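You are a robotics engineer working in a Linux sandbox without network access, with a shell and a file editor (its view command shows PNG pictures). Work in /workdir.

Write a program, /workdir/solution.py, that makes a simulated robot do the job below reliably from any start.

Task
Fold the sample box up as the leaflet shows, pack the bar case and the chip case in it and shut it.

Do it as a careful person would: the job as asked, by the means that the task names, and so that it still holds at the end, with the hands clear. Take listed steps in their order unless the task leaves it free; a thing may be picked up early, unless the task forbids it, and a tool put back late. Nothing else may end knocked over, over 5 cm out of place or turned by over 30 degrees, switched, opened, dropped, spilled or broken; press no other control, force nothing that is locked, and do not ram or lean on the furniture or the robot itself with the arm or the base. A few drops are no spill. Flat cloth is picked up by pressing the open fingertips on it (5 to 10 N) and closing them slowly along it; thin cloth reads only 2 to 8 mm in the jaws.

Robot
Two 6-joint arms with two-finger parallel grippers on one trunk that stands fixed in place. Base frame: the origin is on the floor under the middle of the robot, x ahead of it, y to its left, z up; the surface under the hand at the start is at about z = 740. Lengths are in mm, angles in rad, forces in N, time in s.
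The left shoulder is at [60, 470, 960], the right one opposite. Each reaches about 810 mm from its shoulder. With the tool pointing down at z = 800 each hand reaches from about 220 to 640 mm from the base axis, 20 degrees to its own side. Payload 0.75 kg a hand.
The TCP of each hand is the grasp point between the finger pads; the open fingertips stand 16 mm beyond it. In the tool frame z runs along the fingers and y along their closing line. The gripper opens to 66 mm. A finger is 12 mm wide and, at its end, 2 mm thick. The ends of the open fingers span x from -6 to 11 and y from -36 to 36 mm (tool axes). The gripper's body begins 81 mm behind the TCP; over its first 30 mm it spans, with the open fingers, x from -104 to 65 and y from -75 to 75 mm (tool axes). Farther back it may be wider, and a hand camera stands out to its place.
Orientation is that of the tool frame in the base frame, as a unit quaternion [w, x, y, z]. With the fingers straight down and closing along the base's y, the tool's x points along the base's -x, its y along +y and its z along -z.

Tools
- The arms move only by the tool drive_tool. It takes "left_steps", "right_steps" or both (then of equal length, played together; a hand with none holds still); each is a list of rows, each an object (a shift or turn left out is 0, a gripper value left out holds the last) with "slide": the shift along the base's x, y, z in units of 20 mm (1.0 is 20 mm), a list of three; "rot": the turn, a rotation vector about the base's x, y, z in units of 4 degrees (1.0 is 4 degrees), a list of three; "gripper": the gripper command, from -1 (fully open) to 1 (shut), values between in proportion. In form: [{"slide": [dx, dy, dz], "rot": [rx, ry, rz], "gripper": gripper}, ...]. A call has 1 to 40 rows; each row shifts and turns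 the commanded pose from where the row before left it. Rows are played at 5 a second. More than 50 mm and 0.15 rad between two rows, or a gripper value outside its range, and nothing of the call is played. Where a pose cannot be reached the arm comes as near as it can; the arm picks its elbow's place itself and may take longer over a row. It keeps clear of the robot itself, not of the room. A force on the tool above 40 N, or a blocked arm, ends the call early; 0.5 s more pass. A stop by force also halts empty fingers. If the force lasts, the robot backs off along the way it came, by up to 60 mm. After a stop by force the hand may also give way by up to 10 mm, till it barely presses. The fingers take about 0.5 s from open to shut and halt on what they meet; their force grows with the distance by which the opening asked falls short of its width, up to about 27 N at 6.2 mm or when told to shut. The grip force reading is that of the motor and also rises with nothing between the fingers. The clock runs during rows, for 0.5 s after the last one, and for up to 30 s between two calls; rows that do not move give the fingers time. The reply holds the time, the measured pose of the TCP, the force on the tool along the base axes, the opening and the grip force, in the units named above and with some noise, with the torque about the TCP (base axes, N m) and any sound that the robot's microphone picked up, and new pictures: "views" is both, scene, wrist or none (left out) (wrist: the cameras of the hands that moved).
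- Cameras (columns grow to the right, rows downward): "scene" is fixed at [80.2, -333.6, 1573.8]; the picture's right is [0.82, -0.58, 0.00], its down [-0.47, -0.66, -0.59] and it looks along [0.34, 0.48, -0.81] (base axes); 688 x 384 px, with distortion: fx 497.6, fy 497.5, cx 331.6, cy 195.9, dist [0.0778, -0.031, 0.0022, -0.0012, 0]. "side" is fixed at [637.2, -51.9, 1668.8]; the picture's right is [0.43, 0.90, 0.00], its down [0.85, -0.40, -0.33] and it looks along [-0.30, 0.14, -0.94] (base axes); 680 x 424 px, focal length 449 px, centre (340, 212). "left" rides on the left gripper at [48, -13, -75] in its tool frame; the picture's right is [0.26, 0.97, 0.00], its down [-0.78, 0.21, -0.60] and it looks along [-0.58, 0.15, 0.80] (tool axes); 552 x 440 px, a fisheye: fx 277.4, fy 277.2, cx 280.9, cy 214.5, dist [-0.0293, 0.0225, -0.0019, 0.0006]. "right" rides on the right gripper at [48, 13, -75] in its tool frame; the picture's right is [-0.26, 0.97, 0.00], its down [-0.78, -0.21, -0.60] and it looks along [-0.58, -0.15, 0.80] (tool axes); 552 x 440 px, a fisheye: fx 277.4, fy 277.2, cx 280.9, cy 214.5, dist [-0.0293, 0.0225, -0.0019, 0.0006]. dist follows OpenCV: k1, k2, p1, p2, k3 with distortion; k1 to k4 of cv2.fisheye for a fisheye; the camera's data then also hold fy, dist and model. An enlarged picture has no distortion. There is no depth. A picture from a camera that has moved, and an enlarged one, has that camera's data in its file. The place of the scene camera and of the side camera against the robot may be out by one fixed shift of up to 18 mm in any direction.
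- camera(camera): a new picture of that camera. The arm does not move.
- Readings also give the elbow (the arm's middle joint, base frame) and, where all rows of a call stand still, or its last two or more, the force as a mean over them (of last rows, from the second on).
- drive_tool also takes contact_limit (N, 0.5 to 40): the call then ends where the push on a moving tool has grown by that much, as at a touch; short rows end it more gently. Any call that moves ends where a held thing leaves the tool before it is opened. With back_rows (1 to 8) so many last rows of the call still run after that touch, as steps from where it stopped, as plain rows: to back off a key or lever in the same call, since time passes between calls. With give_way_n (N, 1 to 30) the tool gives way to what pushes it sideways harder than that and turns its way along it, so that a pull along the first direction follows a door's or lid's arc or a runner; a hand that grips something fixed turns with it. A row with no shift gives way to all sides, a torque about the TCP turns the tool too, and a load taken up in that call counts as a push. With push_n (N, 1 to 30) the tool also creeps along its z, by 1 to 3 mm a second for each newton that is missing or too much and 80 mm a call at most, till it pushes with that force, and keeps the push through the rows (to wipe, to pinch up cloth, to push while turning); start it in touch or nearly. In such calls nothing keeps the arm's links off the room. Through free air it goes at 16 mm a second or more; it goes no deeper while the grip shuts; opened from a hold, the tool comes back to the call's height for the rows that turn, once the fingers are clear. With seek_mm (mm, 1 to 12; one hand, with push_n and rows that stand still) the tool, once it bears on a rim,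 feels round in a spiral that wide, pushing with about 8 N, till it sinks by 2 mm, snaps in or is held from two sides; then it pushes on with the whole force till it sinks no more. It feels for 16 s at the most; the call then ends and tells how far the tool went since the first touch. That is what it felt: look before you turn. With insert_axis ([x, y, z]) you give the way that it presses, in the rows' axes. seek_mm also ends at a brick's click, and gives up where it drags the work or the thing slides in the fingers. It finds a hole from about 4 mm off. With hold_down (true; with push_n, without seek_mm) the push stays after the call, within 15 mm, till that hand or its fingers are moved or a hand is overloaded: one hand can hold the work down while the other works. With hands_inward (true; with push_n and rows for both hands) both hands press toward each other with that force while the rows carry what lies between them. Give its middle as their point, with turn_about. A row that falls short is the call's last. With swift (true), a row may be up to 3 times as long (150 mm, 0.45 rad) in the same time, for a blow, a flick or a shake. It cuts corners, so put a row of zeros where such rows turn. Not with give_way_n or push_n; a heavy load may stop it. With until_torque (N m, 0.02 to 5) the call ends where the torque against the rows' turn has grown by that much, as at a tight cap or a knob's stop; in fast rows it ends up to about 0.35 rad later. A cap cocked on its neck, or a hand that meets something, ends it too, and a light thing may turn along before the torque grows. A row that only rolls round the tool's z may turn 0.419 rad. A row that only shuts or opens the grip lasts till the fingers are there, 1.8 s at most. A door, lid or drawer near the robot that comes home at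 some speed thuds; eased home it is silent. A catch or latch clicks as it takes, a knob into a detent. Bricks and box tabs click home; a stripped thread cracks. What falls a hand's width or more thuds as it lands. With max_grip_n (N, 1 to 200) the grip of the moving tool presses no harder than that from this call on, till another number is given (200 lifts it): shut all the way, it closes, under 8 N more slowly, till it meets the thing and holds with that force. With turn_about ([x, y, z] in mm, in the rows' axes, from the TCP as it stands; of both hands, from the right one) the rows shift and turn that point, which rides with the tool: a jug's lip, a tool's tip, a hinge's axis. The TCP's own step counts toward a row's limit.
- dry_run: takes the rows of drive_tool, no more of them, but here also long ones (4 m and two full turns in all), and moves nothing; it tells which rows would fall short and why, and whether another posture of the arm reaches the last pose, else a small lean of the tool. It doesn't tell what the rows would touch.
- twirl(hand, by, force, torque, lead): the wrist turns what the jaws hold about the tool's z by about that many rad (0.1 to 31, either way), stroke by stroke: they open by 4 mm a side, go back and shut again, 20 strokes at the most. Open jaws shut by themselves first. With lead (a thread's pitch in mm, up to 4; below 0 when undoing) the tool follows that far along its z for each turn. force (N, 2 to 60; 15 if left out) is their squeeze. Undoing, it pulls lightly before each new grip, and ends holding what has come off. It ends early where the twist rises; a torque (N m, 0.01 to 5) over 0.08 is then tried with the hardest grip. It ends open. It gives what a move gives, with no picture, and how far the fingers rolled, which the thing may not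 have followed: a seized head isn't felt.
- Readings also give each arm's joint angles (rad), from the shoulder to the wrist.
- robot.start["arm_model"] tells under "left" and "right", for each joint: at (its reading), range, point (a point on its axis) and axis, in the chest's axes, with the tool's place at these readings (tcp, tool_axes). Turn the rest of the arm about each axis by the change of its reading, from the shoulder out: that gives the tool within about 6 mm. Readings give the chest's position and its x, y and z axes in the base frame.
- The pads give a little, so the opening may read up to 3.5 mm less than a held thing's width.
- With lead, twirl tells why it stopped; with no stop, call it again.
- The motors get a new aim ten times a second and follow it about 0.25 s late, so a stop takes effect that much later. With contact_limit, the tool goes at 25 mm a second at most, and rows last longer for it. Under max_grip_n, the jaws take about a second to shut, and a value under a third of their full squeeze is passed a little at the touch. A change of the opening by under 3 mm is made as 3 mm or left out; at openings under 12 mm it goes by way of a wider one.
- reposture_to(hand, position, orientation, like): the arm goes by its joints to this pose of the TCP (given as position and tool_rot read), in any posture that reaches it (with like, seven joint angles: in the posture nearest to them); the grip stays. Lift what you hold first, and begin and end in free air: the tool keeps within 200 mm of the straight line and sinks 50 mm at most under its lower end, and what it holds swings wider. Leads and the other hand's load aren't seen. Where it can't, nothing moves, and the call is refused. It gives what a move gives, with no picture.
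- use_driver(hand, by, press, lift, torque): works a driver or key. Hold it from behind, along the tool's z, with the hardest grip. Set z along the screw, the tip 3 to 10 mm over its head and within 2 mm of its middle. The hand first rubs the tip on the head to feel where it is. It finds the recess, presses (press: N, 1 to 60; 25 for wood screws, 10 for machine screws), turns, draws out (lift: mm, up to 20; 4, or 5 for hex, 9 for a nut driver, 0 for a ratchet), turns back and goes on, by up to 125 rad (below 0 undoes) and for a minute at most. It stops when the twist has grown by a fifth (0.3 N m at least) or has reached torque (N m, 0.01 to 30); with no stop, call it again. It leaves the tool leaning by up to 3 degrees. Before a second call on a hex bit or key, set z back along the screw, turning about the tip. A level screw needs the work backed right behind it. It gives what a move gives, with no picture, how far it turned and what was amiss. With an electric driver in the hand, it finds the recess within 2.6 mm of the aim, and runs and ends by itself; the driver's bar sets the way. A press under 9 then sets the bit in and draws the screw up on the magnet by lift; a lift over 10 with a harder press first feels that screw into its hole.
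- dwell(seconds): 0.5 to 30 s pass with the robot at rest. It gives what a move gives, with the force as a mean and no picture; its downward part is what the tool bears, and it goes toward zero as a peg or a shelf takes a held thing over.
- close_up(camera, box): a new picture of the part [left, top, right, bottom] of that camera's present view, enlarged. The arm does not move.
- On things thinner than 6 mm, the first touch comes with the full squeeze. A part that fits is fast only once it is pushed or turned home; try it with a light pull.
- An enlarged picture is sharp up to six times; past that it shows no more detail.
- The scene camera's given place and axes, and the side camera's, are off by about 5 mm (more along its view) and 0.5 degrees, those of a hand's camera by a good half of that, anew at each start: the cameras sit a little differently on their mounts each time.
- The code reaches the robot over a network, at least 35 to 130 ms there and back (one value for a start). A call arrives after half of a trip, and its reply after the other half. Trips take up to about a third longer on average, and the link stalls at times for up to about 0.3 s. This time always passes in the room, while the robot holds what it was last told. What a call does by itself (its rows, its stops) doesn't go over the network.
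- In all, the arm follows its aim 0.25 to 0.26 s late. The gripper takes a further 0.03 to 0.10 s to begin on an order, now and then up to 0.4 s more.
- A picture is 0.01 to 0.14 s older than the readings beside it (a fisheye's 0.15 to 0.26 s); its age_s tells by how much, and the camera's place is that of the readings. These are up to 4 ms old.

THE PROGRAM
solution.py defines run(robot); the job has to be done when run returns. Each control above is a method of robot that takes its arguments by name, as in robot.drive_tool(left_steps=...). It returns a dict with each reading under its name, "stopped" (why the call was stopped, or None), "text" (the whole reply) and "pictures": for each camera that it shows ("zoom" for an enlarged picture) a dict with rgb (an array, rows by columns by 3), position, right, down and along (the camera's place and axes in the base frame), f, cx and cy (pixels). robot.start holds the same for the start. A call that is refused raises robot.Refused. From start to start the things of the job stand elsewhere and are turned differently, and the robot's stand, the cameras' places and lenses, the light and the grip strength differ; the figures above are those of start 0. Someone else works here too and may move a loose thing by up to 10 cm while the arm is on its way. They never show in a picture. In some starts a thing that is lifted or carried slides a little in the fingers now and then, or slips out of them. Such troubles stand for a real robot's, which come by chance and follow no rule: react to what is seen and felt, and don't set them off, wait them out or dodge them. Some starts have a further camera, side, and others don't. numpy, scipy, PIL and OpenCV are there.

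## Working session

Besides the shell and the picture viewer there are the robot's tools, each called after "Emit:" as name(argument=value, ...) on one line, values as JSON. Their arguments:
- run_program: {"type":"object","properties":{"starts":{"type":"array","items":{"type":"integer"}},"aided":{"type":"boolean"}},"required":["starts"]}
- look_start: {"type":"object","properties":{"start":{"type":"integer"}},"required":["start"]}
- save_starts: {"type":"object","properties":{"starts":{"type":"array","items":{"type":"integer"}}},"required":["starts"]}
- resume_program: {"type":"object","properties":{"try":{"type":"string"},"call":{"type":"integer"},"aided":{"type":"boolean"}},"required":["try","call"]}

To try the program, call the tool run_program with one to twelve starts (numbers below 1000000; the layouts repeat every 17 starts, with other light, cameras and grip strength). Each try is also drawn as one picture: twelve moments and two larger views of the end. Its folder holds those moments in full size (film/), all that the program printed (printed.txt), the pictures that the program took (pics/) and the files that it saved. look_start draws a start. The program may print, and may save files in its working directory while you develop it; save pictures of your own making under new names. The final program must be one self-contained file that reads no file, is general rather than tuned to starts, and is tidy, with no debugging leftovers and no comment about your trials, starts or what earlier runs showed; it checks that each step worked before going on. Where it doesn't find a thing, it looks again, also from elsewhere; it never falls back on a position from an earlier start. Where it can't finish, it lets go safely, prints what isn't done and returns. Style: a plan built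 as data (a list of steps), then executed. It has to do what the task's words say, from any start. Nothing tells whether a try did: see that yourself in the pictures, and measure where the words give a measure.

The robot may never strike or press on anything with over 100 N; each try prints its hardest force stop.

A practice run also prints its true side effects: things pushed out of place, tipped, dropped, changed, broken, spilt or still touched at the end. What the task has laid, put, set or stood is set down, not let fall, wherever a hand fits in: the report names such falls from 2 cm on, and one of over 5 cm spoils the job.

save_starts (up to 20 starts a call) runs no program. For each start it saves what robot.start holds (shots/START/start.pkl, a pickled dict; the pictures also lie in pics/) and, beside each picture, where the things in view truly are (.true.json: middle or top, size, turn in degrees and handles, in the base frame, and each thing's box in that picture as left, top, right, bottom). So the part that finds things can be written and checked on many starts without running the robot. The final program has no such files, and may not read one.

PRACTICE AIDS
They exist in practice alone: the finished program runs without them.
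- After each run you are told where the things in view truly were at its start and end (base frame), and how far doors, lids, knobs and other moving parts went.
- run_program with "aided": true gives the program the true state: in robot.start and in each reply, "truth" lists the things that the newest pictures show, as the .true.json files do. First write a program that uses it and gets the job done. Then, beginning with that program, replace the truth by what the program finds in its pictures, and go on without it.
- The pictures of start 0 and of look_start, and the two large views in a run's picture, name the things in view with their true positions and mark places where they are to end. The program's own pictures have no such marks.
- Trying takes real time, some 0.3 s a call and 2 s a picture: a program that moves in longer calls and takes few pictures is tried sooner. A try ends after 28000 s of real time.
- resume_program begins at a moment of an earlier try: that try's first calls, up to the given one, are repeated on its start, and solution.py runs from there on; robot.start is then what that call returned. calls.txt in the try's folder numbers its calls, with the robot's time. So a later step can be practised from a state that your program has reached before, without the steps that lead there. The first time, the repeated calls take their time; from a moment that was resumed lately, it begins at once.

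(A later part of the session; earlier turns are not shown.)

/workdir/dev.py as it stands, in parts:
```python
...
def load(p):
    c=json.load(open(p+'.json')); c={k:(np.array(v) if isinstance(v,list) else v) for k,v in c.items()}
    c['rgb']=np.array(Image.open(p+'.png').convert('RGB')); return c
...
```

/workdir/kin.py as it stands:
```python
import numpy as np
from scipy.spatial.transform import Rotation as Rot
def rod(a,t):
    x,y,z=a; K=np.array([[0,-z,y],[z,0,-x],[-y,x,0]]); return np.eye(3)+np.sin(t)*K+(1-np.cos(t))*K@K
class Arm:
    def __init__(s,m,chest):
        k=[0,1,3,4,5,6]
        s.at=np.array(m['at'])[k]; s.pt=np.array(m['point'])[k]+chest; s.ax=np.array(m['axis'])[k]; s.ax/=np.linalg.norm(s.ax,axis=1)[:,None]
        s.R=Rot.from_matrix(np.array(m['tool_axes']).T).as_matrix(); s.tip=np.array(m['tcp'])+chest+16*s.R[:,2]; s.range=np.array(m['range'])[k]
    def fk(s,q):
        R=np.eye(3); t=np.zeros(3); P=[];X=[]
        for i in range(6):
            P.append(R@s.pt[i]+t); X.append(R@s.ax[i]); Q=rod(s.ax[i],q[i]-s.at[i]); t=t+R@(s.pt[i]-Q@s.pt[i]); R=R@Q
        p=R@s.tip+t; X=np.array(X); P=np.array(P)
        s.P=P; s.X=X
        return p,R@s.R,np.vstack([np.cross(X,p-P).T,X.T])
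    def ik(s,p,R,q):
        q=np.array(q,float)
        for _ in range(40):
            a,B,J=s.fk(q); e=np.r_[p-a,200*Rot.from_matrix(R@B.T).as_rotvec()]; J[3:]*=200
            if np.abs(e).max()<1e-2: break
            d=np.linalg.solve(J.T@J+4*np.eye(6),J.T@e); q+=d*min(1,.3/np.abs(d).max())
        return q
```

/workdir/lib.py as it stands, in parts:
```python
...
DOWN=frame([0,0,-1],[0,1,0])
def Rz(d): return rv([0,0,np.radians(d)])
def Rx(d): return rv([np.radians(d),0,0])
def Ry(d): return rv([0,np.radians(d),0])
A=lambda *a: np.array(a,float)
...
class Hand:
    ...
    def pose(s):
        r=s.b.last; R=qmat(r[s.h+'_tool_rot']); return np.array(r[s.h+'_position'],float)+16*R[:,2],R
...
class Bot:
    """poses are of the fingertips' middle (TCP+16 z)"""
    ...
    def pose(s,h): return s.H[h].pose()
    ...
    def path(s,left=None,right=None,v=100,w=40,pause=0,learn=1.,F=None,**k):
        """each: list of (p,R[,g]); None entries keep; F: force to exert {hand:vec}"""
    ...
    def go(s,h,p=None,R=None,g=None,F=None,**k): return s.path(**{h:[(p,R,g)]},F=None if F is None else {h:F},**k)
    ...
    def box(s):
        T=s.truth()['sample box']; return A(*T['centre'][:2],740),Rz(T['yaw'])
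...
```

View /workdir/a.png

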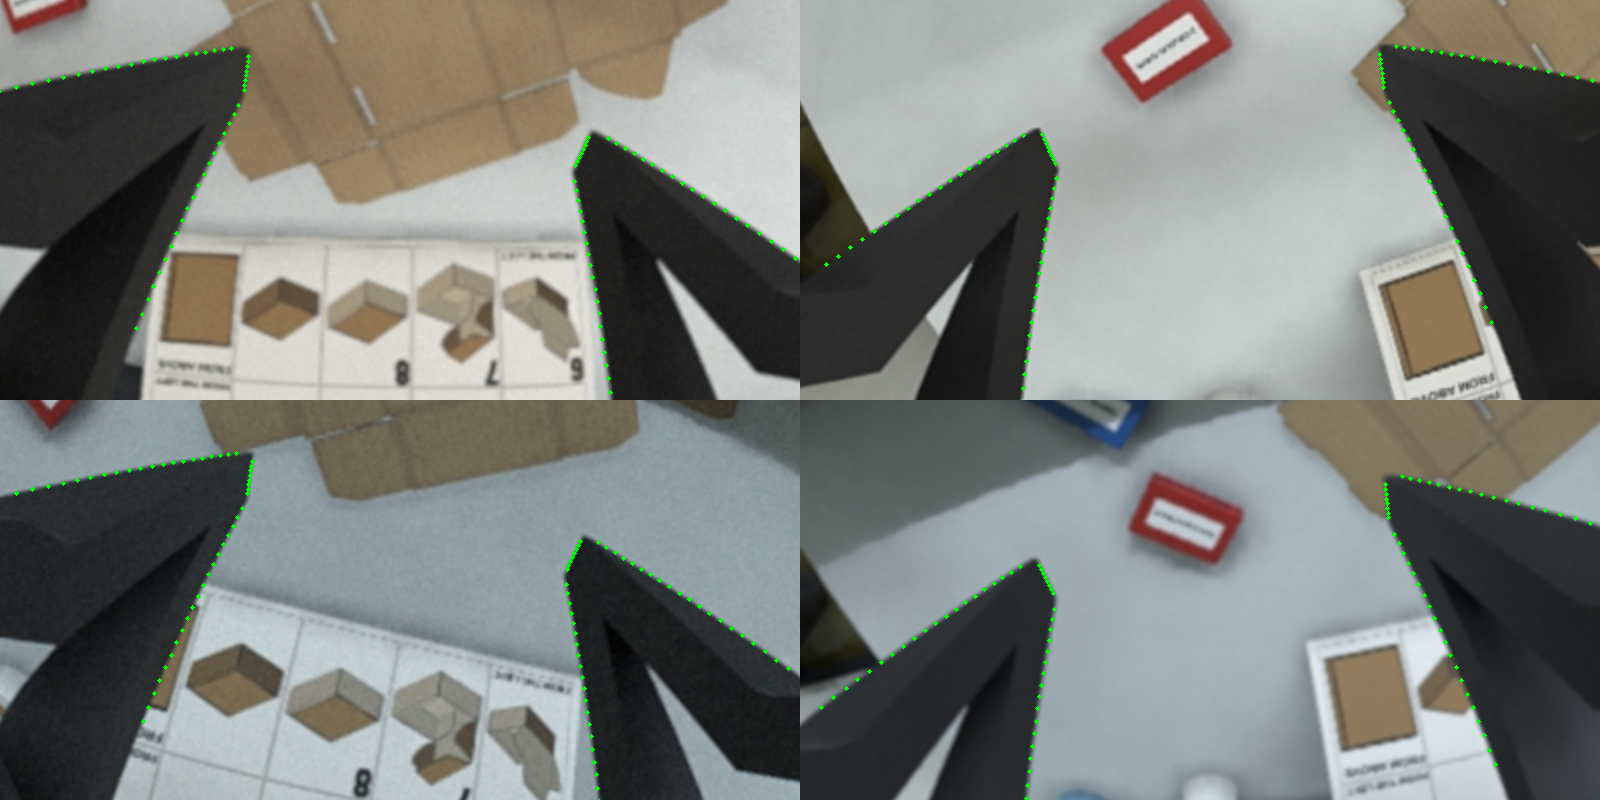

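```bash
cd /workdir; ls; cat lib.py
```

```text
__pycache__
a.png
b.png
c.png
dev.py
kin.py
lib.py
mont.py
pics
runs
shots
solution.py
start0
t.py
vis.py
import numpy as np, cv2, pickle
from scipy.spatial.transform import Rotation as Rot
from dev import project
from kin import Arm
np.set_printoptions(precision=1,suppress=True,linewidth=200)
HANDS=('left','right')
def qmat(q): return Rot.from_quat([q[1],q[2],q[3],q[0]]).as_matrix()
def rv(v): return Rot.from_rotvec(v).as_matrix()
def vec(R): return Rot.from_matrix(R).as_rotvec()
def unit(v):
    v=np.asarray(v,float); return v/np.linalg.norm(v)
def frame(z,y):
    z=unit(z); y=np.asarray(y,float); y=unit(y-z*(y@z)); return np.column_stack([np.cross(y,z),y,z])
DOWN=frame([0,0,-1],[0,1,0])
def Rz(d): return rv([0,0,np.radians(d)])
def Rx(d): return rv([np.radians(d),0,0])
def Ry(d): return rv([0,np.radians(d),0])
A=lambda *a: np.array(a,float)
sin=lambda d:np.sin(np.radians(d)); cos=lambda d:np.cos(np.radians(d))
BAND=A(2.6,18.8,8,2.6,3.4,3.3)/1000
KP=A(200,76,230,70,70,15)
class Hand:
    def __init__(s,b,h):
        s.h=h; s.b=b; s.arm=Arm(b.model[h],A(0,0,960)); s.cmd=s.pose(); s.aim=s.pose(); s.sign=np.zeros(6); s.dp=np.zeros(3); s.dr=np.zeros(3); s.F=np.zeros(3)
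    def pose(s):
        r=s.b.last; R=qmat(r[s.h+'_tool_rot']); return np.array(r[s.h+'_position'],float)+16*R[:,2],R
    def q(s): return s.arm.ik(*s.pose(),np.array(s.b.last[s.h+'_joint angles'])[[0,1,3,4,5,6]])
    def command(s,q,sign,F):
        a=s.arm; p,R,J=a.fk(q); c=p-110*R[:,2]
        g=-np.cross(a.X,c-a.P)[:,2]/1000
        sag=(A(0,-80,-10,50,160,0)*g+A(0,35,-10,0,3,0))/1000
        p,R,_=a.fk(q+sag+BAND*sign+J[:3].T@F/1000/KP)
        return p+s.dp,rv(s.dr)@R
class Bot:
    """poses are of the fingertips' middle (TCP+16 z)"""
    def __init__(s,robot):
        s.r=robot; s.last=robot.start; s.log=[]; s.cams=dict(robot.start.get('pictures',{})); s.n=0
        s.model=robot.start.get('arm_model') or pickle.load(open('/workdir/runs/007_start13/arm.pkl','rb'))
        s.H={h:Hand(s,h) for h in HANDS}
    def pose(s,h): return s.H[h].pose()
    def force(s,h): return np.array(s.last[h+'_wrist_force'])
    def drive(s,**k):
        s.last=s.r.drive_tool(**k); s.n+=1; s.cams.update(s.last.get('pictures',{})); return s.last
    def path(s,left=None,right=None,v=100,w=40,pause=0,learn=1.,F=None,**k):
        """each: list of (p,R[,g]); None entries keep; F: force to exert {hand:vec}"""
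        W={h:x for h,x in(('left',left),('right',right)) if x}
        n=max(map(len,W.values())); cur={h:s.H[h].aim for h in W}; D={h:[] for h in W}
        for i in range(n):
            T={};m=1
            for h in W:
                t=W[h][min(i,len(W[h])-1)]; p=cur[h][0] if t[0] is None else np.asarray(t[0],float); R=cur[h][1] if t[1] is None else t[1]
                T[h]=(p,vec(R@cur[h][1].T),t[2] if len(t)>2 else None)
                m=max(m,np.linalg.norm(p-cur[h][0])/(v*.2),np.degrees(np.linalg.norm(T[h][1]))/(min(w,32)*.2))
            m=int(np.ceil(m-1e-6))
            for h,(p,r,g) in T.items():
                p0,R0=cur[h]
                for j in range(1,m+1): cur[h]=(p0+(p-p0)*j/m,rv(r*j/m)@R0); D[h].append((*cur[h],g))
        rows={h:[] for h in W}; after={h:[] for h in W}
        for h in W:
            H=s.H[h]; q=H.q(); c=H.cmd; f=np.asarray((F or {}).get(h,np.zeros(3)),float); dmax=0; q5=9
            for p,R,g in D[h]:
                q1=H.arm.ik(p,R,q); d=q1-q; q=q1; H.sign=np.where(np.abs(d)>4e-4,np.sign(d),H.sign)
                sg=H.sign
                if f.any():
                    t=H.arm.fk(q)[2][:3].T@f/1000/KP; sg=np.where(np.abs(d)>3e-3,sg,np.clip(t/BAND,-1,1))
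                c1=H.command(q,sg,f); dmax=max(dmax,np.linalg.norm(p-216*R[:,2]-H.arm.pt[1])); q5=min(q5,abs(q[4]))
                row={'slide':((c1[0]-16*c1[1][:,2]-c[0]+16*c[1][:,2])/20).tolist(),'rot':(np.degrees(vec(c1[1]@c[1].T))/4).tolist()}
                if g is not None: row['gripper']=float(g)
                c=c1; rows[h].append(row); after[h].append(c)
            if dmax>592 or q5<.35: print('REACH',h,round(dmax),round(q5,2))
            rows[h]+=[{'slide':[0,0,0]}]*pause; after[h]+=[c]*pause
        N=len(next(iter(rows.values())))
        for a in range(0,N,40):
            kk=dict(k)
            if a+40<N: kk.pop('views',None)
            r=s.drive(**{h+'_steps':rows[h][a:a+40] for h in W},**kk)
            for l in r['text'].split('\n'):
                if 'short' in l or 'sound' in l or 'heard' in l: print('   !',l)
            if r['stopped']:
                print('STOP',r['stopped'])
                for h in W: s.H[h].cmd=s.H[h].aim=s.pose(h)
                return False
            for h in W: s.H[h].cmd=after[h][min(a+39,N-1)]
        for h in W:
            H=s.H[h]; H.aim=cur[h]; p,R=H.pose()
            if learn and h not in (F or {}): H.dp+=learn*np.clip(H.aim[0]-p,-8,8); H.dr+=learn*.5*vec(H.aim[1]@R.T)
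        return True
    def go(s,h,p=None,R=None,g=None,F=None,**k): return s.path(**{h:[(p,R,g)]},F=None if F is None else {h:F},**k)
    def settle(s,h,tol=1.,n=3):
        for i in range(n):
            if np.linalg.norm(s.pose(h)[0]-s.H[h].aim[0])<tol: break
            s.go(h,learn=.6)
    def by(s,h,d,**k): return s.go(h,s.H[h].aim[0]+np.asarray(d,float),**k)
    def show(s,t,hs=HANDS):
        print(f'[{s.n}]',t,*[f"{h[0]}: {s.pose(h)[0]} e{s.pose(h)[0]-s.H[h].aim[0]} F{s.force(h).round().astype(int)} w{s.last[h+'_width']}" for h in hs])
    def truth(s): return {t['name'].replace('sample box ','') :t for t in s.last.get('truth',[])}
    def angles(s,t=''):
        T=s.truth(); b=T.get('sample box',{})
        print('    ',t,b.get('centre'),b.get('yaw'),b.get('tilt'),{''.join(w[0] for w in k.split()) if k!='lid' else k:round(v['now']) for k,v in sorted(T.items()) if 'now' in v and abs(v['now'])>1.5})
    def zoom(s,cam,P,w=50):
        c=s.cams[cam]; q=project(c,P); H,W=c['rgb'].shape[:2]; a=w*W/H
        x=np.clip(q[0],a,W-a); y=np.clip(q[1],w,H-w)
        r=s.r.close_up(camera=cam,box=[int(x-a),int(y-w),int(x+a),int(y+w)]); s.n+=1
        if 'truth' in r: s.last=dict(s.last,truth=r['truth'])
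        return r['pictures']['zoom']
    def cam(s,cam):
        r=s.r.camera(camera=cam); s.n+=1; s.cams.update(r['pictures'])
        if 'truth' in r: s.last=dict(s.last,truth=r['truth'])
        return r['pictures'][cam]
    def box(s):
        T=s.truth()['sample box']; return A(*T['centre'][:2],740),Rz(T['yaw'])
    def touch(s,h,gap,force=10,step=1.5):
        """go down by gap, then stepwise until Fz>force"""
        s.by(h,[0,0,-gap],v=30,learn=0)
        for i in range(14):
            f=s.force(h)[2]; e=s.pose(h)[0][2]-s.H[h].aim[0][2]
            if f>force: break
            s.by(h,[0,0,-step],learn=0)
        s.show('touch',[h]); return s.pose(h)[0][2]
```

```bash
cd /workdir; cat vis.py; cat kin.py; cat dev.py; cat solution.py
```

```text
import numpy as np, cv2
from kin import rod
from dev import project
from scipy.spatial.transform import Rotation as Rot
def mirror(P): return [(-u,v) for u,v in P[::-1]]
def flip(P): return [(u,-v) for u,v in P[::-1]]
def sym(P): return P+mirror(P)
EAR=[(74.5,53.3),(128,53.3),(128,93),(118,113),(74.5,113)]
SIDE=[(71.5,-53.3),(129.5,-53.3),(129.5,53.3),(71.5,53.3)]
WING=[(66.7,121),(76,123),(87,130),(98,144),(108,160),(117,176),(117,191),(66.7,211)]
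PANELS={ # parent, hinge point, outward direction, outline
 'base':(None,(0,0),(0,1),sym([(71.5,-56.5),(71.5,56.5)])),
 'rs':('base',(71.5,0),(1,0),SIDE),'ls':('base',(-71.5,0),(-1,0),mirror(SIDE)),
 'rbe':('rs',(0,53.3),(0,1),EAR),'rfe':('rs',(0,-53.3),(0,-1),flip(EAR)),
 'lbe':('ls',(0,53.3),(0,1),mirror(EAR)),'lfe':('ls',(0,-53.3),(0,-1),flip(mirror(EAR))),
 'fw':('base',(0,-56.5),(0,-1),sym([(72,-114.3),(72,-56.5)])),
 'wt':('fw',(0,-114.3),(0,-1),sym([(68.5,-121.2),(68.5,-114.3)])),
 'iw':('wt',(0,-121.2),(0,-1),sym([(21,-177.5),(23,-180.3),(55,-180.3),(57,-177.5),(66,-177.5),(68.5,-121.2)])),
 'bw':('base',(0,56.5),(0,1),sym([(71.5,56.5),(71.5,114.6)])),
 'lid':('bw',(0,114.6),(0,1),sym([(67.5,114.6),(67.5,217.4)])),
 'rlw':('lid',(66.7,0),(1,0),WING),'llw':('lid',(-66.7,0),(-1,0),mirror(WING)),
 'lf':('lid',(0,217.4),(0,1),sym([(62,217.4),(50.5,267.5)]))}
HALF=1.5
def fold(ang):
    """panel -> (R,t): flat coordinates (u,v,w about mid plane) to box frame (z=0 table)"""
    T={}
    for n,(par,h,d,_) in PANELS.items():
        if par is None: T[n]=(np.eye(3),np.array([0,0,HALF])); continue
        Q=rod((d[1],-d[0],0),np.radians(ang.get(n,0))); h=np.array([*h,0.]); R,t=T[par]
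        T[n]=(R@Q,t+R@(h-Q@h))
    return T
def inside(poly,q):
    poly=np.asarray(poly,float); a=poly; b=np.roll(poly,-1,0); x,y=q[...,0,None],q[...,1,None]
    with np.errstate(divide='ignore',invalid='ignore'):
        c=((a[:,1]>y)!=(b[:,1]>y))&(x<(b[:,0]-a[:,0])*(y-a[:,1])/(b[:,1]-a[:,1])+a[:,0])
    return c.sum(-1)%2==1
def rim(step=5):
    """sample points of the flat blank's outline: panel, point, tangent, outward normal"""
    out=[]
    for n,(_,_,_,P) in PANELS.items():
        P=np.array(P,float)
        for a,b in zip(P,np.roll(P,-1,0)):
            L=np.linalg.norm(b-a)
            if L<8: continue
            t=(b-a)/L; nn=np.array([t[1],-t[0]]); m=max(1,int((L-4)/step))
            for s in 2+(np.arange(m)+.5)*(L-4)/m:
                p=a+s*t
                free=not any(inside(Q,p+nn*k) for _,_,_,Q in PANELS.values() for k in(1.5,5))
                out.append((n,np.r_[p,0],np.r_[t,0],np.r_[nn,0],free))
    return out
RIM=rim()
def cardness(rgb):
    f=rgb.astype(np.float32); L=f.sum(-1); r=np.log((f[...,0]+2)/(f[...,2]+2))
    m=L>np.percentile(L,60); k=np.exp(np.percentile(r[m],15))
    return f[...,0]-k*f[...,2]
def camR(c): return np.column_stack([c['right'],c['down'],c['along']])
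def with_pose(c,p,R): return dict(c,position=p,right=R[:,0],down=R[:,1],along=R[:,2])
def fit_flat(c,p,R,sig=(10,.07),ranges=(40,30,20,12,8,5,4,3,3),dbg=None):
    """camera pose (p,R) in the box frame refined on the outline"""
    C=cv2.GaussianBlur(cardness(c['rgb']),(0,0),.7); H,W=C.shape
    Lum=cv2.GaussianBlur(c['rgb'].astype(np.float32).sum(-1),(0,0),.7)
    E=[e for e in RIM if e[4]]; P0=np.array([e[1] for e in E]); T=np.array([e[2] for e in E]); N=np.array([e[3] for e in E])
    x=np.zeros(6); pr=np.r_[[1/sig[0]]*3,[1/sig[1]]*3]
    cam=lambda x: with_pose(c,p+x[:3],Rot.from_rotvec(x[3:]).as_matrix()@R)
    for rg in ranges:
        k=cam(x); facing=((k['position']-P0)*N).sum(1)>0
        P=P0+np.array([0,0,1.])*np.where(facing,2.2,3)[:,None]
        q=project(k,P); t=project(k,P+T)-q; t/=np.linalg.norm(t,axis=1)[:,None]; n=np.c_[t[:,1],-t[:,0]]
        n*=np.sign(((project(k,P+N)-q)*n).sum(1))[:,None]
        ok=(q>3).all(1)&(q[:,0]<W-4)&(q[:,1]<H-4)&((P-k['position'])@k['along']>10)
        s=np.arange(-rg-3,rg+3.01,.5); G=(q[:,None]+n[:,None]*s[None,:,None]).astype(np.float32)
        S=cv2.remap(C,G[...,0],G[...,1],cv2.INTER_LINEAR,borderMode=cv2.BORDER_REPLICATE); B=cv2.remap(Lum,G[...,0],G[...,1],cv2.INTER_LINEAR,borderMode=cv2.BORDER_REPLICATE)
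        g=S[:,4:-8]-S[:,8:-4]; ins=S[:,:-12]; out=S[:,12:]
        good=(ins>.05*B[:,:-12]+3)&(out<.5*ins)&(B[:,12:]>.6*B[:,:-12])
        sc=np.where(good,g,0)*(1-.5*(s[6:-6]/rg)**2); i=sc.argmax(1); ar=np.arange(len(i)); ok&=sc[ar,i]>3
        i=np.clip(i,1,g.shape[1]-2); a,b,d=g[ar,i-1],g[ar,i],g[ar,i+1]; off=s[6:-6][i]+.5*np.clip(.5*(a-d)/np.minimum(a-2*b+d,-1e-6),-1,1)
        J=np.stack([((project(cam(x+e*h),P)-q)*n).sum(1)/h for e,h in zip(np.eye(6),[.1]*3+[1e-3]*3)],1)
        dx=np.zeros(6)
        for it in range(6):
            r=off-J@dx; w=ok*np.where(facing,.5,1)/(1+(r/max(.6,rg/(3+it)))**2)**2/max(1,rg/4)**2
            Hs=J.T@(J*w[:,None])+np.diag(pr**2); dx=np.linalg.solve(Hs,J.T@(w*off)-pr**2*x)
        x+=dx
    r=off-J@dx; inl=ok&(abs(r)<1.5); k=cam(x)
    if dbg is not None:
        im=cv2.resize(c['rgb'],None,fx=2,fy=2,interpolation=cv2.INTER_CUBIC)
        for qq,o in zip(project(k,P),inl):
            if np.abs(qq).max()<2000: cv2.circle(im,(int(qq[0]*2+1),int(qq[1]*2+1)),2,(0,255,0) if o else (255,0,0),-1)
        dbg.append(im)
    return k['position'],camR(k),inl.sum(),np.sqrt(np.mean(r[inl]**2)) if inl.any() else 9,np.linalg.inv(Hs)
FINGER=np.array([-4.5,6.,.38,.21,0.,.08,1.3,.43,16.])  # x0,x1,slopes, inner offset, inner slope, thickness, outer slope, end
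def finger(width,sg,f=FINGER,L=45):
    """eight corners in the tool frame: 4 at the tip then 4 higher"""
    return np.array([(x,sg*(width/2+y),f[8]-l) for l in(0,L) for x,y in((f[0]-f[2]*l,f[4]+f[5]*l),(f[1]+f[3]*l,f[4]+f[5]*l),(f[1]+f[3]*l,f[4]+f[6]+f[7]*l),(f[0]-f[2]*l,f[4]+f[6]+f[7]*l))])
def finger_rim(width,eye,f=FINGER):
    P=[];T=[];N=[];Wt=[]
    for sg in(1,-1):
        V=finger(width,sg,f); mid=V.mean(0)
        def nrm(i):
            n=np.cross(V[i[1]]-V[i[0]],V[i[2]]-V[i[0]]); n/=np.linalg.norm(n); return n*np.sign(n@(V[i[0]]-mid))
        side=[nrm((i,(i+1)%4,i+4)) for i in range(4)]; end=nrm((0,1,2))
        for a,b,n1,n2,m in [(i,i+4,side[i-1],side[i],20) for i in range(4)]+[(i,(i+1)%4,side[i],end,8) for i in(0,2)]:
            if (n1@(eye-V[a]))*(n2@(eye-V[a]))<0:
                for s in np.linspace(.15,.85,m) if m==8 else np.linspace(.05,1,m):
                    P.append(V[a]+s*(V[b]-V[a])); T.append((V[b]-V[a])/np.linalg.norm(V[b]-V[a])); N.append(n1+n2)
    return np.array(P),np.array(T),np.array(N)
def fit_fingers(c,p,R,width,f=FINGER,dbg=None):
    """camera pose (p,R) in the tool frame refined on the fingers' outline"""
    Lum=cv2.GaussianBlur(c['rgb'].astype(np.float32).max(-1),(0,0),.6); x=np.zeros(6); pr=np.r_[[1/3]*3,[1/.005]*3]
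    cam=lambda x: with_pose(c,p+x[:3],Rot.from_rotvec(x[3:]).as_matrix()@R)
    P,T,N=finger_rim(width,p,f)
    for rg in(18,12,6,3,2):
        k=cam(x); q=project(k,P); t=project(k,P+T*.1)-q; t/=np.linalg.norm(t,axis=1)[:,None]; n=np.c_[t[:,1],-t[:,0]]
        n*=np.sign(((project(k,P+N*.1)-q)*n).sum(1))[:,None]
        s=np.arange(-rg-3,rg+3.01,.5); G=(q[:,None]+n[:,None]*s[None,:,None]).astype(np.float32)
        S=cv2.remap(Lum,G[...,0],G[...,1],cv2.INTER_LINEAR,borderMode=cv2.BORDER_REPLICATE)
        g=S[:,8:-4]-S[:,4:-8]; sc=np.where(S[:,12:]>1.7*S[:,:-12],g,0)*(1-.5*(s[6:-6]/rg)**2); i=sc.argmax(1); ar=np.arange(len(i)); ok=sc[ar,i]>10
        i=np.clip(i,1,g.shape[1]-2); a,b,d=g[ar,i-1],g[ar,i],g[ar,i+1]; off=s[6:-6][i]+.5*np.clip(.5*(a-d)/np.minimum(a-2*b+d,-1e-6),-1,1)
        J=np.stack([((project(cam(x+e*h),P)-q)*n).sum(1)/h for e,h in zip(np.eye(6),[.1]*3+[1e-3]*3)],1); dx=np.zeros(6)
        for it in range(6):
            r=off-J@dx; w=ok/(1+(r/max(.7,rg/(2+it)))**2)**2/max(1,rg/3)**2
            dx=np.linalg.solve(J.T@(J*w[:,None])+np.diag(pr**2),J.T@(w*off)-pr**2*x)
        x+=dx
    r=off-J@dx; inl=ok&(abs(r)<1.5); k=cam(x)
    if dbg is not None: dbg.append((c,p,R,q+n*off[:,None],n,ok,x,r))
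    return k['position'],camR(k),inl.sum(),np.sqrt(np.mean(r[inl]**2))
import numpy as np
from scipy.spatial.transform import Rotation as Rot
def rod(a,t):
    x,y,z=a; K=np.array([[0,-z,y],[z,0,-x],[-y,x,0]]); return np.eye(3)+np.sin(t)*K+(1-np.cos(t))*K@K
class Arm:
    def __init__(s,m,chest):
        k=[0,1,3,4,5,6]
        s.at=np.array(m['at'])[k]; s.pt=np.array(m['point'])[k]+chest; s.ax=np.array(m['axis'])[k]; s.ax/=np.linalg.norm(s.ax,axis=1)[:,None]
        s.R=Rot.from_matrix(np.array(m['tool_axes']).T).as_matrix(); s.tip=np.array(m['tcp'])+chest+16*s.R[:,2]; s.range=np.array(m['range'])[k]
    def fk(s,q):
        R=np.eye(3); t=np.zeros(3); P=[];X=[]
        for i in range(6):
            P.append(R@s.pt[i]+t); X.append(R@s.ax[i]); Q=rod(s.ax[i],q[i]-s.at[i]); t=t+R@(s.pt[i]-Q@s.pt[i]); R=R@Q
        p=R@s.tip+t; X=np.array(X); P=np.array(P)
        s.P=P; s.X=X
        return p,R@s.R,np.vstack([np.cross(X,p-P).T,X.T])
    def ik(s,p,R,q):
        q=np.array(q,float)
        for _ in range(40):
            a,B,J=s.fk(q); e=np.r_[p-a,200*Rot.from_matrix(R@B.T).as_rotvec()]; J[3:]*=200
            if np.abs(e).max()<1e-2: break
            d=np.linalg.solve(J.T@J+4*np.eye(6),J.T@e); q+=d*min(1,.3/np.abs(d).max())
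        return q
import json,numpy as np,cv2
from PIL import Image
def load(p):
    c=json.load(open(p+'.json')); c={k:(np.array(v) if isinstance(v,list) else v) for k,v in c.items()}
    c['rgb']=np.array(Image.open(p+'.png').convert('RGB')); return c
def project(c,P):
    P=np.asarray(P,float); d=P-c['position']
    x=d@c['right'];y=d@c['down'];z=d@c['along']
    m=c.get('model')
    if m=='fisheye':
        r=np.hypot(x,y);th=np.arctan2(r,z);k=c['dist']
        td=th*(1+k[0]*th**2+k[1]*th**4+k[2]*th**6+k[3]*th**8);s=td/np.maximum(r,1e-9);a,b=x*s,y*s
    else:
        a,b=x/z,y/z
        if m=='radial':
            k1,k2,p1,p2,k3=c['dist'];r2=a*a+b*b;s=1+k1*r2+k2*r2**2+k3*r2**3
            a,b=a*s+2*p1*a*b+p2*(r2+2*a*a),b*s+p1*(r2+2*b*b)+2*p2*a*b
    return np.stack([c['cx']+c['f']*a,c['cy']+c.get('fy',c['f'])*b],-1)
def rect(c,o,yaw,u0,u1,v0,v1,res,z):
    u=np.arange(u0,u1,res);v=np.arange(v1,v0,-res);U,V=np.meshgrid(u,v)
    a=np.radians(yaw);P=np.stack([o[0]+U*np.cos(a)-V*np.sin(a),o[1]+U*np.sin(a)+V*np.cos(a),U*0+z],-1)
    q=project(c,P).astype(np.float32)
    return cv2.remap(c['rgb'],q[...,0],q[...,1],cv2.INTER_CUBIC)
def truth(s):
    import glob
    T={}
    for f in glob.glob(f'/workdir/shots/{s}/pics/*.true.json'):
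        d=json.load(open(f))
        for t in d['things']: T[t['name']]=t
    return T
import sys; sys.path.insert(0,'/workdir')
from lib import *
def run(robot):
    b=Bot(robot)
    o,Q=b.box()
    RL=Rx(-15)@Rz(90)@DOWN
    p=o+Q@A(0,40,3)
    b.go('left',p+A(0,0,20),Q@RL,-1,pause=1)
    b.touch('left',12,10); z=b.H['left'].aim[0][2]
    b.go('left',A(320,220,z),RL,v=60,pause=1,learn=0); b.show('dragged')
    b.touch('left',0,16); b.cam('side'); b.angles()
    o,Q=b.box()
    for lean in (56,45):
        RR=Q@Rx(lean)@DOWN
        ty=RR[:,1]*np.sign(RR[2,1])
        def F(v,z,u=105): return o+Q@A(u,v,z)+33.5*ty
        b.go('right',F(-130,80),RR,-1); b.go('right',F(-130,15),pause=1); b.cam('right'); b.show('above')
        b.touch('right',8,6); z0=b.H['right'].aim[0][2]-F(0,0)[2]
        for v in(-120,-114,-110,-106,-100,-92):
            b.go('right',F(v,z0),v=30,learn=0,views='wrist'); b.show(v,['right']); b.angles()
        b.go('right',F(-92,15),v=30,learn=0,views='wrist'); b.show(v,['right']); b.angles()
        b.go('right',F(-130,15),v=30,learn=0,views='wrist'); b.show(v,['right']); b.angles()
```

View /workdir/start0/pics/000_side.png

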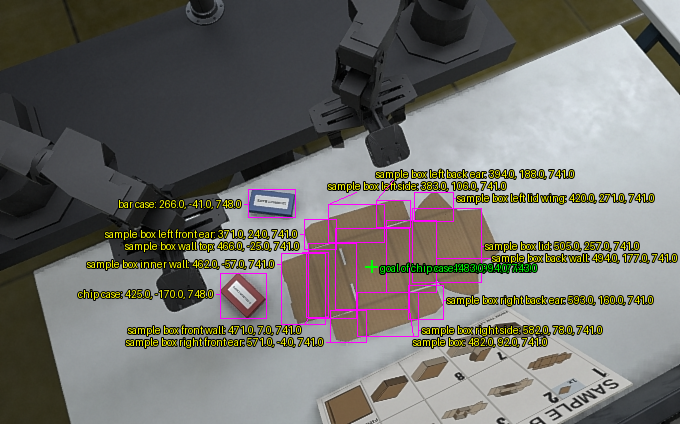

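```bash
cd /workdir; ls runs; ls runs/011_start13 runs/011_start13/pics | head -80; cat runs/011_start13/calls.txt | cut -c1-200 | head -50; python3 -c "
import json,glob
d=json.load(open(glob.glob('shots/13/pics/*side.true.json')[0]))
for t in d['things']: print(t)
print({k:v for k,v in d.items() if k!='things'})
"
```

```text
002_start0
003_start9
004_start9
005_start13
006_start13
007_start12
007_start13
008_start0
008_start13
009_start13
010_start13
011_start13
runs/011_start13:
calls.txt
film
film.png
pics
printed.txt
solution.py

runs/011_start13/pics:
000_left.json
000_left.png
000_right.json
000_right.png
000_scene.json
000_scene.png
000_side.json
000_side.png
014_side.json
014_side.png
018_right.json
018_right.png
027_right.json
027_right.png
028_right.json
028_right.png
029_right.json
029_right.png
031_right.json
031_right.png
032_right.json
032_right.png
033_right.json
033_right.png
034_right.json
034_right.png
035_right.json
035_right.png
039_right.json
039_right.png
047_right.json
047_right.png
048_right.json
048_right.png
050_right.json
050_right.png
051_right.json
051_right.png
052_right.json
052_right.png
053_right.json
053_right.png
054_right.json
054_right.png
056_right.json
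056_right.png
1 4.0 s drive_tool
2 5.1 s drive_tool
3 6.0 s drive_tool
4 6.8 s drive_tool
5 7.7 s drive_tool
6 8.6 s drive_tool
7 9.4 s drive_tool
8 11.5 s drive_tool
9 12.3 s drive_tool
10 13.2 s drive_tool
11 14.0 s drive_tool
12 14.2 s camera
13 17.5 s drive_tool
14 19.1 s drive_tool
15 19.3 s camera
16 20.3 s drive_tool
17 21.2 s drive_tool
18 22.1 s drive_tool
19 22.9 s drive_tool
20 23.8 s drive_tool
21 24.7 s drive_tool
22 25.5 s drive_tool
23 26.6 s drive_tool
24 27.5 s drive_tool
25 28.4 s drive_tool
26 29.2 s drive_tool
27 30.1 s drive_tool
28 31.2 s drive_tool
29 32.4 s drive_tool
30 34.6 s drive_tool
31 36.1 s drive_tool
32 37.7 s drive_tool
33 37.9 s camera
34 38.9 s drive_tool
35 39.8 s drive_tool
36 40.7 s drive_tool
37 41.5 s drive_tool
38 42.4 s drive_tool
39 43.2 s drive_tool
40 44.3 s drive_tool
41 45.2 s drive_tool
42 46.0 s drive_tool
43 46.9 s drive_tool
44 47.8 s drive_tool
45 49.0 s drive_tool
46 50.2 s drive_tool
47 52.3 s drive_tool
{'name': 'sample box', 'centre': [324.0, 120.0, 741.0], 'size': [143.0, 113.0, 3.0], 'yaw': -2.0, 'tilt': 0, 'foot_top_z': [740.0, 743.0], 'box': [333, 192, 387, 259]}
{'name': 'bar case', 'centre': [367.0, -175.0, 748.0], 'size': [95.0, 50.0, 16.0], 'yaw': -153.0, 'tilt': 0, 'foot_top_z': [740.0, 756.0], 'box': [215, 214, 247, 262]}
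{'name': 'sample box inside', 'top': [324.0, 122.0, 743.0], 'size': [116.0, 76.0], 'yaw': -2.0}
{'name': 'chip case', 'centre': [540.0, -120.0, 748.0], 'size': [80.0, 52.0, 16.0], 'yaw': -175.0, 'tilt': 0, 'foot_top_z': [740.0, 756.0], 'box': [234, 299, 260, 337]}
{'name': 'sample box inner wall', 'centre': [320.0, -30.0, 741.0], 'handles': [[319.0, -50.0, 741.0]], 'moves': 'turns', 'axis': [-1.0, 0.03, 0.0], 'pivot': [321.0, -1.0, 741.0], 'now': -0.0, 'shut_open': [90.0, 0.0], 'box': [279, 191, 309, 251]}
{'name': 'sample box wall top', 'centre': [321.0, 2.0, 741.0], 'moves': 'turns', 'axis': [-1.0, 0.03, 0.0], 'pivot': [321.0, 6.0, 741.0], 'now': -0.0, 'shut_open': [90.0, 0.0], 'box': [304, 192, 312, 252]}
{'name': 'sample box front wall', 'centre': [322.0, 35.0, 741.0], 'moves': 'turns', 'axis': [-1.0, 0.03, 0.0], 'pivot': [323.0, 64.0, 741.0], 'now': -0.0, 'shut_open': [90.0, 0.0], 'box': [307, 190, 337, 255]}
{'name': 'sample box left side', 'centre': [224.0, 123.0, 741.0], 'moves': 'turns', 'axis': [0.03, 1.0, 0.0], 'pivot': [253.0, 123.0, 741.0], 'now': -0.0, 'shut_open': [90.0, 0.0], 'box': [339, 168, 387, 196]}
{'name': 'sample box left front ear', 'centre': [221.0, 41.0, 741.0], 'handles': [[232.0, 18.0, 741.0]], 'moves': 'turns', 'axis': [-1.0, 0.03, 0.0], 'pivot': [221.0, 70.0, 741.0], 'now': -0.0, 'shut_open': [90.0, 0.0], 'box': [313, 168, 340, 191]}
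{'name': 'sample box right front ear', 'centre': [422.0, 35.0, 741.0], 'handles': [[417.0, 12.0, 741.0]], 'moves': 'turns', 'axis': [-1.0, 0.03, 0.0], 'pivot': [424.0, 64.0, 741.0], 'now': -0.0, 'shut_open': [90.0, 0.0], 'box': [306, 254, 334, 280]}
{'name': 'sample box left back ear', 'centre': [226.0, 206.0, 741.0], 'handles': [[239.0, 228.0, 741.0]], 'moves': 'turns', 'axis': [1.0, -0.03, 0.0], 'pivot': [225.0, 177.0, 741.0], 'now': 0.0, 'shut_open': [90.0, 0.0], 'box': [386, 172, 413, 196]}
{'name': 'sample box back wall', 'centre': [327.0, 206.0, 741.0], 'moves': 'turns', 'axis': [1.0, -0.03, 0.0], 'pivot': [326.0, 177.0, 741.0], 'now': -0.0, 'shut_open': [90.0, 0.0], 'box': [384, 196, 413, 260]}
{'name': 'sample box right side', 'centre': [425.0, 117.0, 741.0], 'moves': 'turns', 'axis': [-0.03, -1.0, 0.0], 'pivot': [396.0, 118.0, 741.0], 'now': -0.0, 'shut_open': [90.0, 0.0], 'box': [332, 255, 383, 284]}
{'name': 'sample box right back ear', 'centre': [427.0, 200.0, 741.0], 'handles': [[424.0, 222.0, 741.0]], 'moves': 'turns', 'axis': [1.0, -0.03, 0.0], 'pivot': [427.0, 170.0, 741.0], 'now': 0.0, 'shut_open': [90.0, 0.0], 'box': [381, 259, 409, 284]}
{'name': 'sample box left lid wing', 'centre': [243.0, 292.0, 741.0], 'handles': [[221.0, 307.0, 741.0]], 'moves': 'turns', 'axis': [0.03, 1.0, 0.0], 'pivot': [263.0, 289.0, 741.0], 'now': 0.0, 'shut_open': [90.0, 0.0], 'box': [415, 180, 455, 202]}
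{'name': 'sample box lid', 'centre': [330.0, 286.0, 741.0], 'moves': 'turns', 'axis': [1.0, -0.03, 0.0], 'pivot': [328.0, 235.0, 741.0], 'now': -0.0, 'shut_open': [90.0, 0.0], 'box': [410, 199, 458, 262]}
{'time_s': 0.0}
```

```bash
cd /workdir; sed -i 's/^FINGER=.*/FINGER=np.array([-1.825,8.015,0.345,0.208,0.045,0.092,1.857,0.407,16.])  # x0,x1,slopes, inner offset, inner slope, thickness, outer slope, end/' vis.py
cat > solution.py <<'E'
import sys; sys.path.insert(0,'/workdir')
from lib import *
def run(robot):
    b=Bot(robot); o,Q=b.box(); rng=np.random.default_rng(1); out=[]
    pickle.dump(robot.start['arm_model'],open('arm.pkl','wb'))
    for h,sg in(('left',1),('right',-1)):
        other='right' if sg>0 else 'left'
        b.go(other,A(380,-sg*330,950),DOWN,v=200)
        n=0; H=b.H[h]
        while n<24:
            yaw=rng.uniform(-100,100); R=Rx(rng.uniform(-40,40))@Ry(rng.uniform(-30,30))@Rz(yaw)@DOWN
            z=rng.uniform(790,850); al=R@A(-.58,0,.8)
            if al[2]>-.6: continue
            t=o+A(rng.uniform(-50,50),rng.uniform(-120,60),0); cpos=t-al*(z+90-740)/-al[2]; p=cpos-R@A(48,0,-91)
            if p[2]<780 or p[0]<260 or p[0]>470 or (p-216*R[:,2])[0]<260: continue
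            q=H.arm.ik(p,R,H.q())
            if np.linalg.norm(p-216*R[:,2]-H.arm.pt[1])>585 or q[4]<.6 or q[4]>2 or abs(q[5])>2.6 or abs(q[3])>1.3: continue
            b.go(h,p,R,v=200,w=32,pause=2,views='wrist'); n+=1
            out.append(dict(h=h,cam=b.last['pictures'][h],q=b.last[h+'_joint angles'],pose=b.pose(h),sign=H.sign.copy(),w=b.last[h+'_width']))
    pickle.dump((out,o,Q,robot.start['arm_model']),open('cal.pkl','wb'))
E
```

```text
(no output)
```

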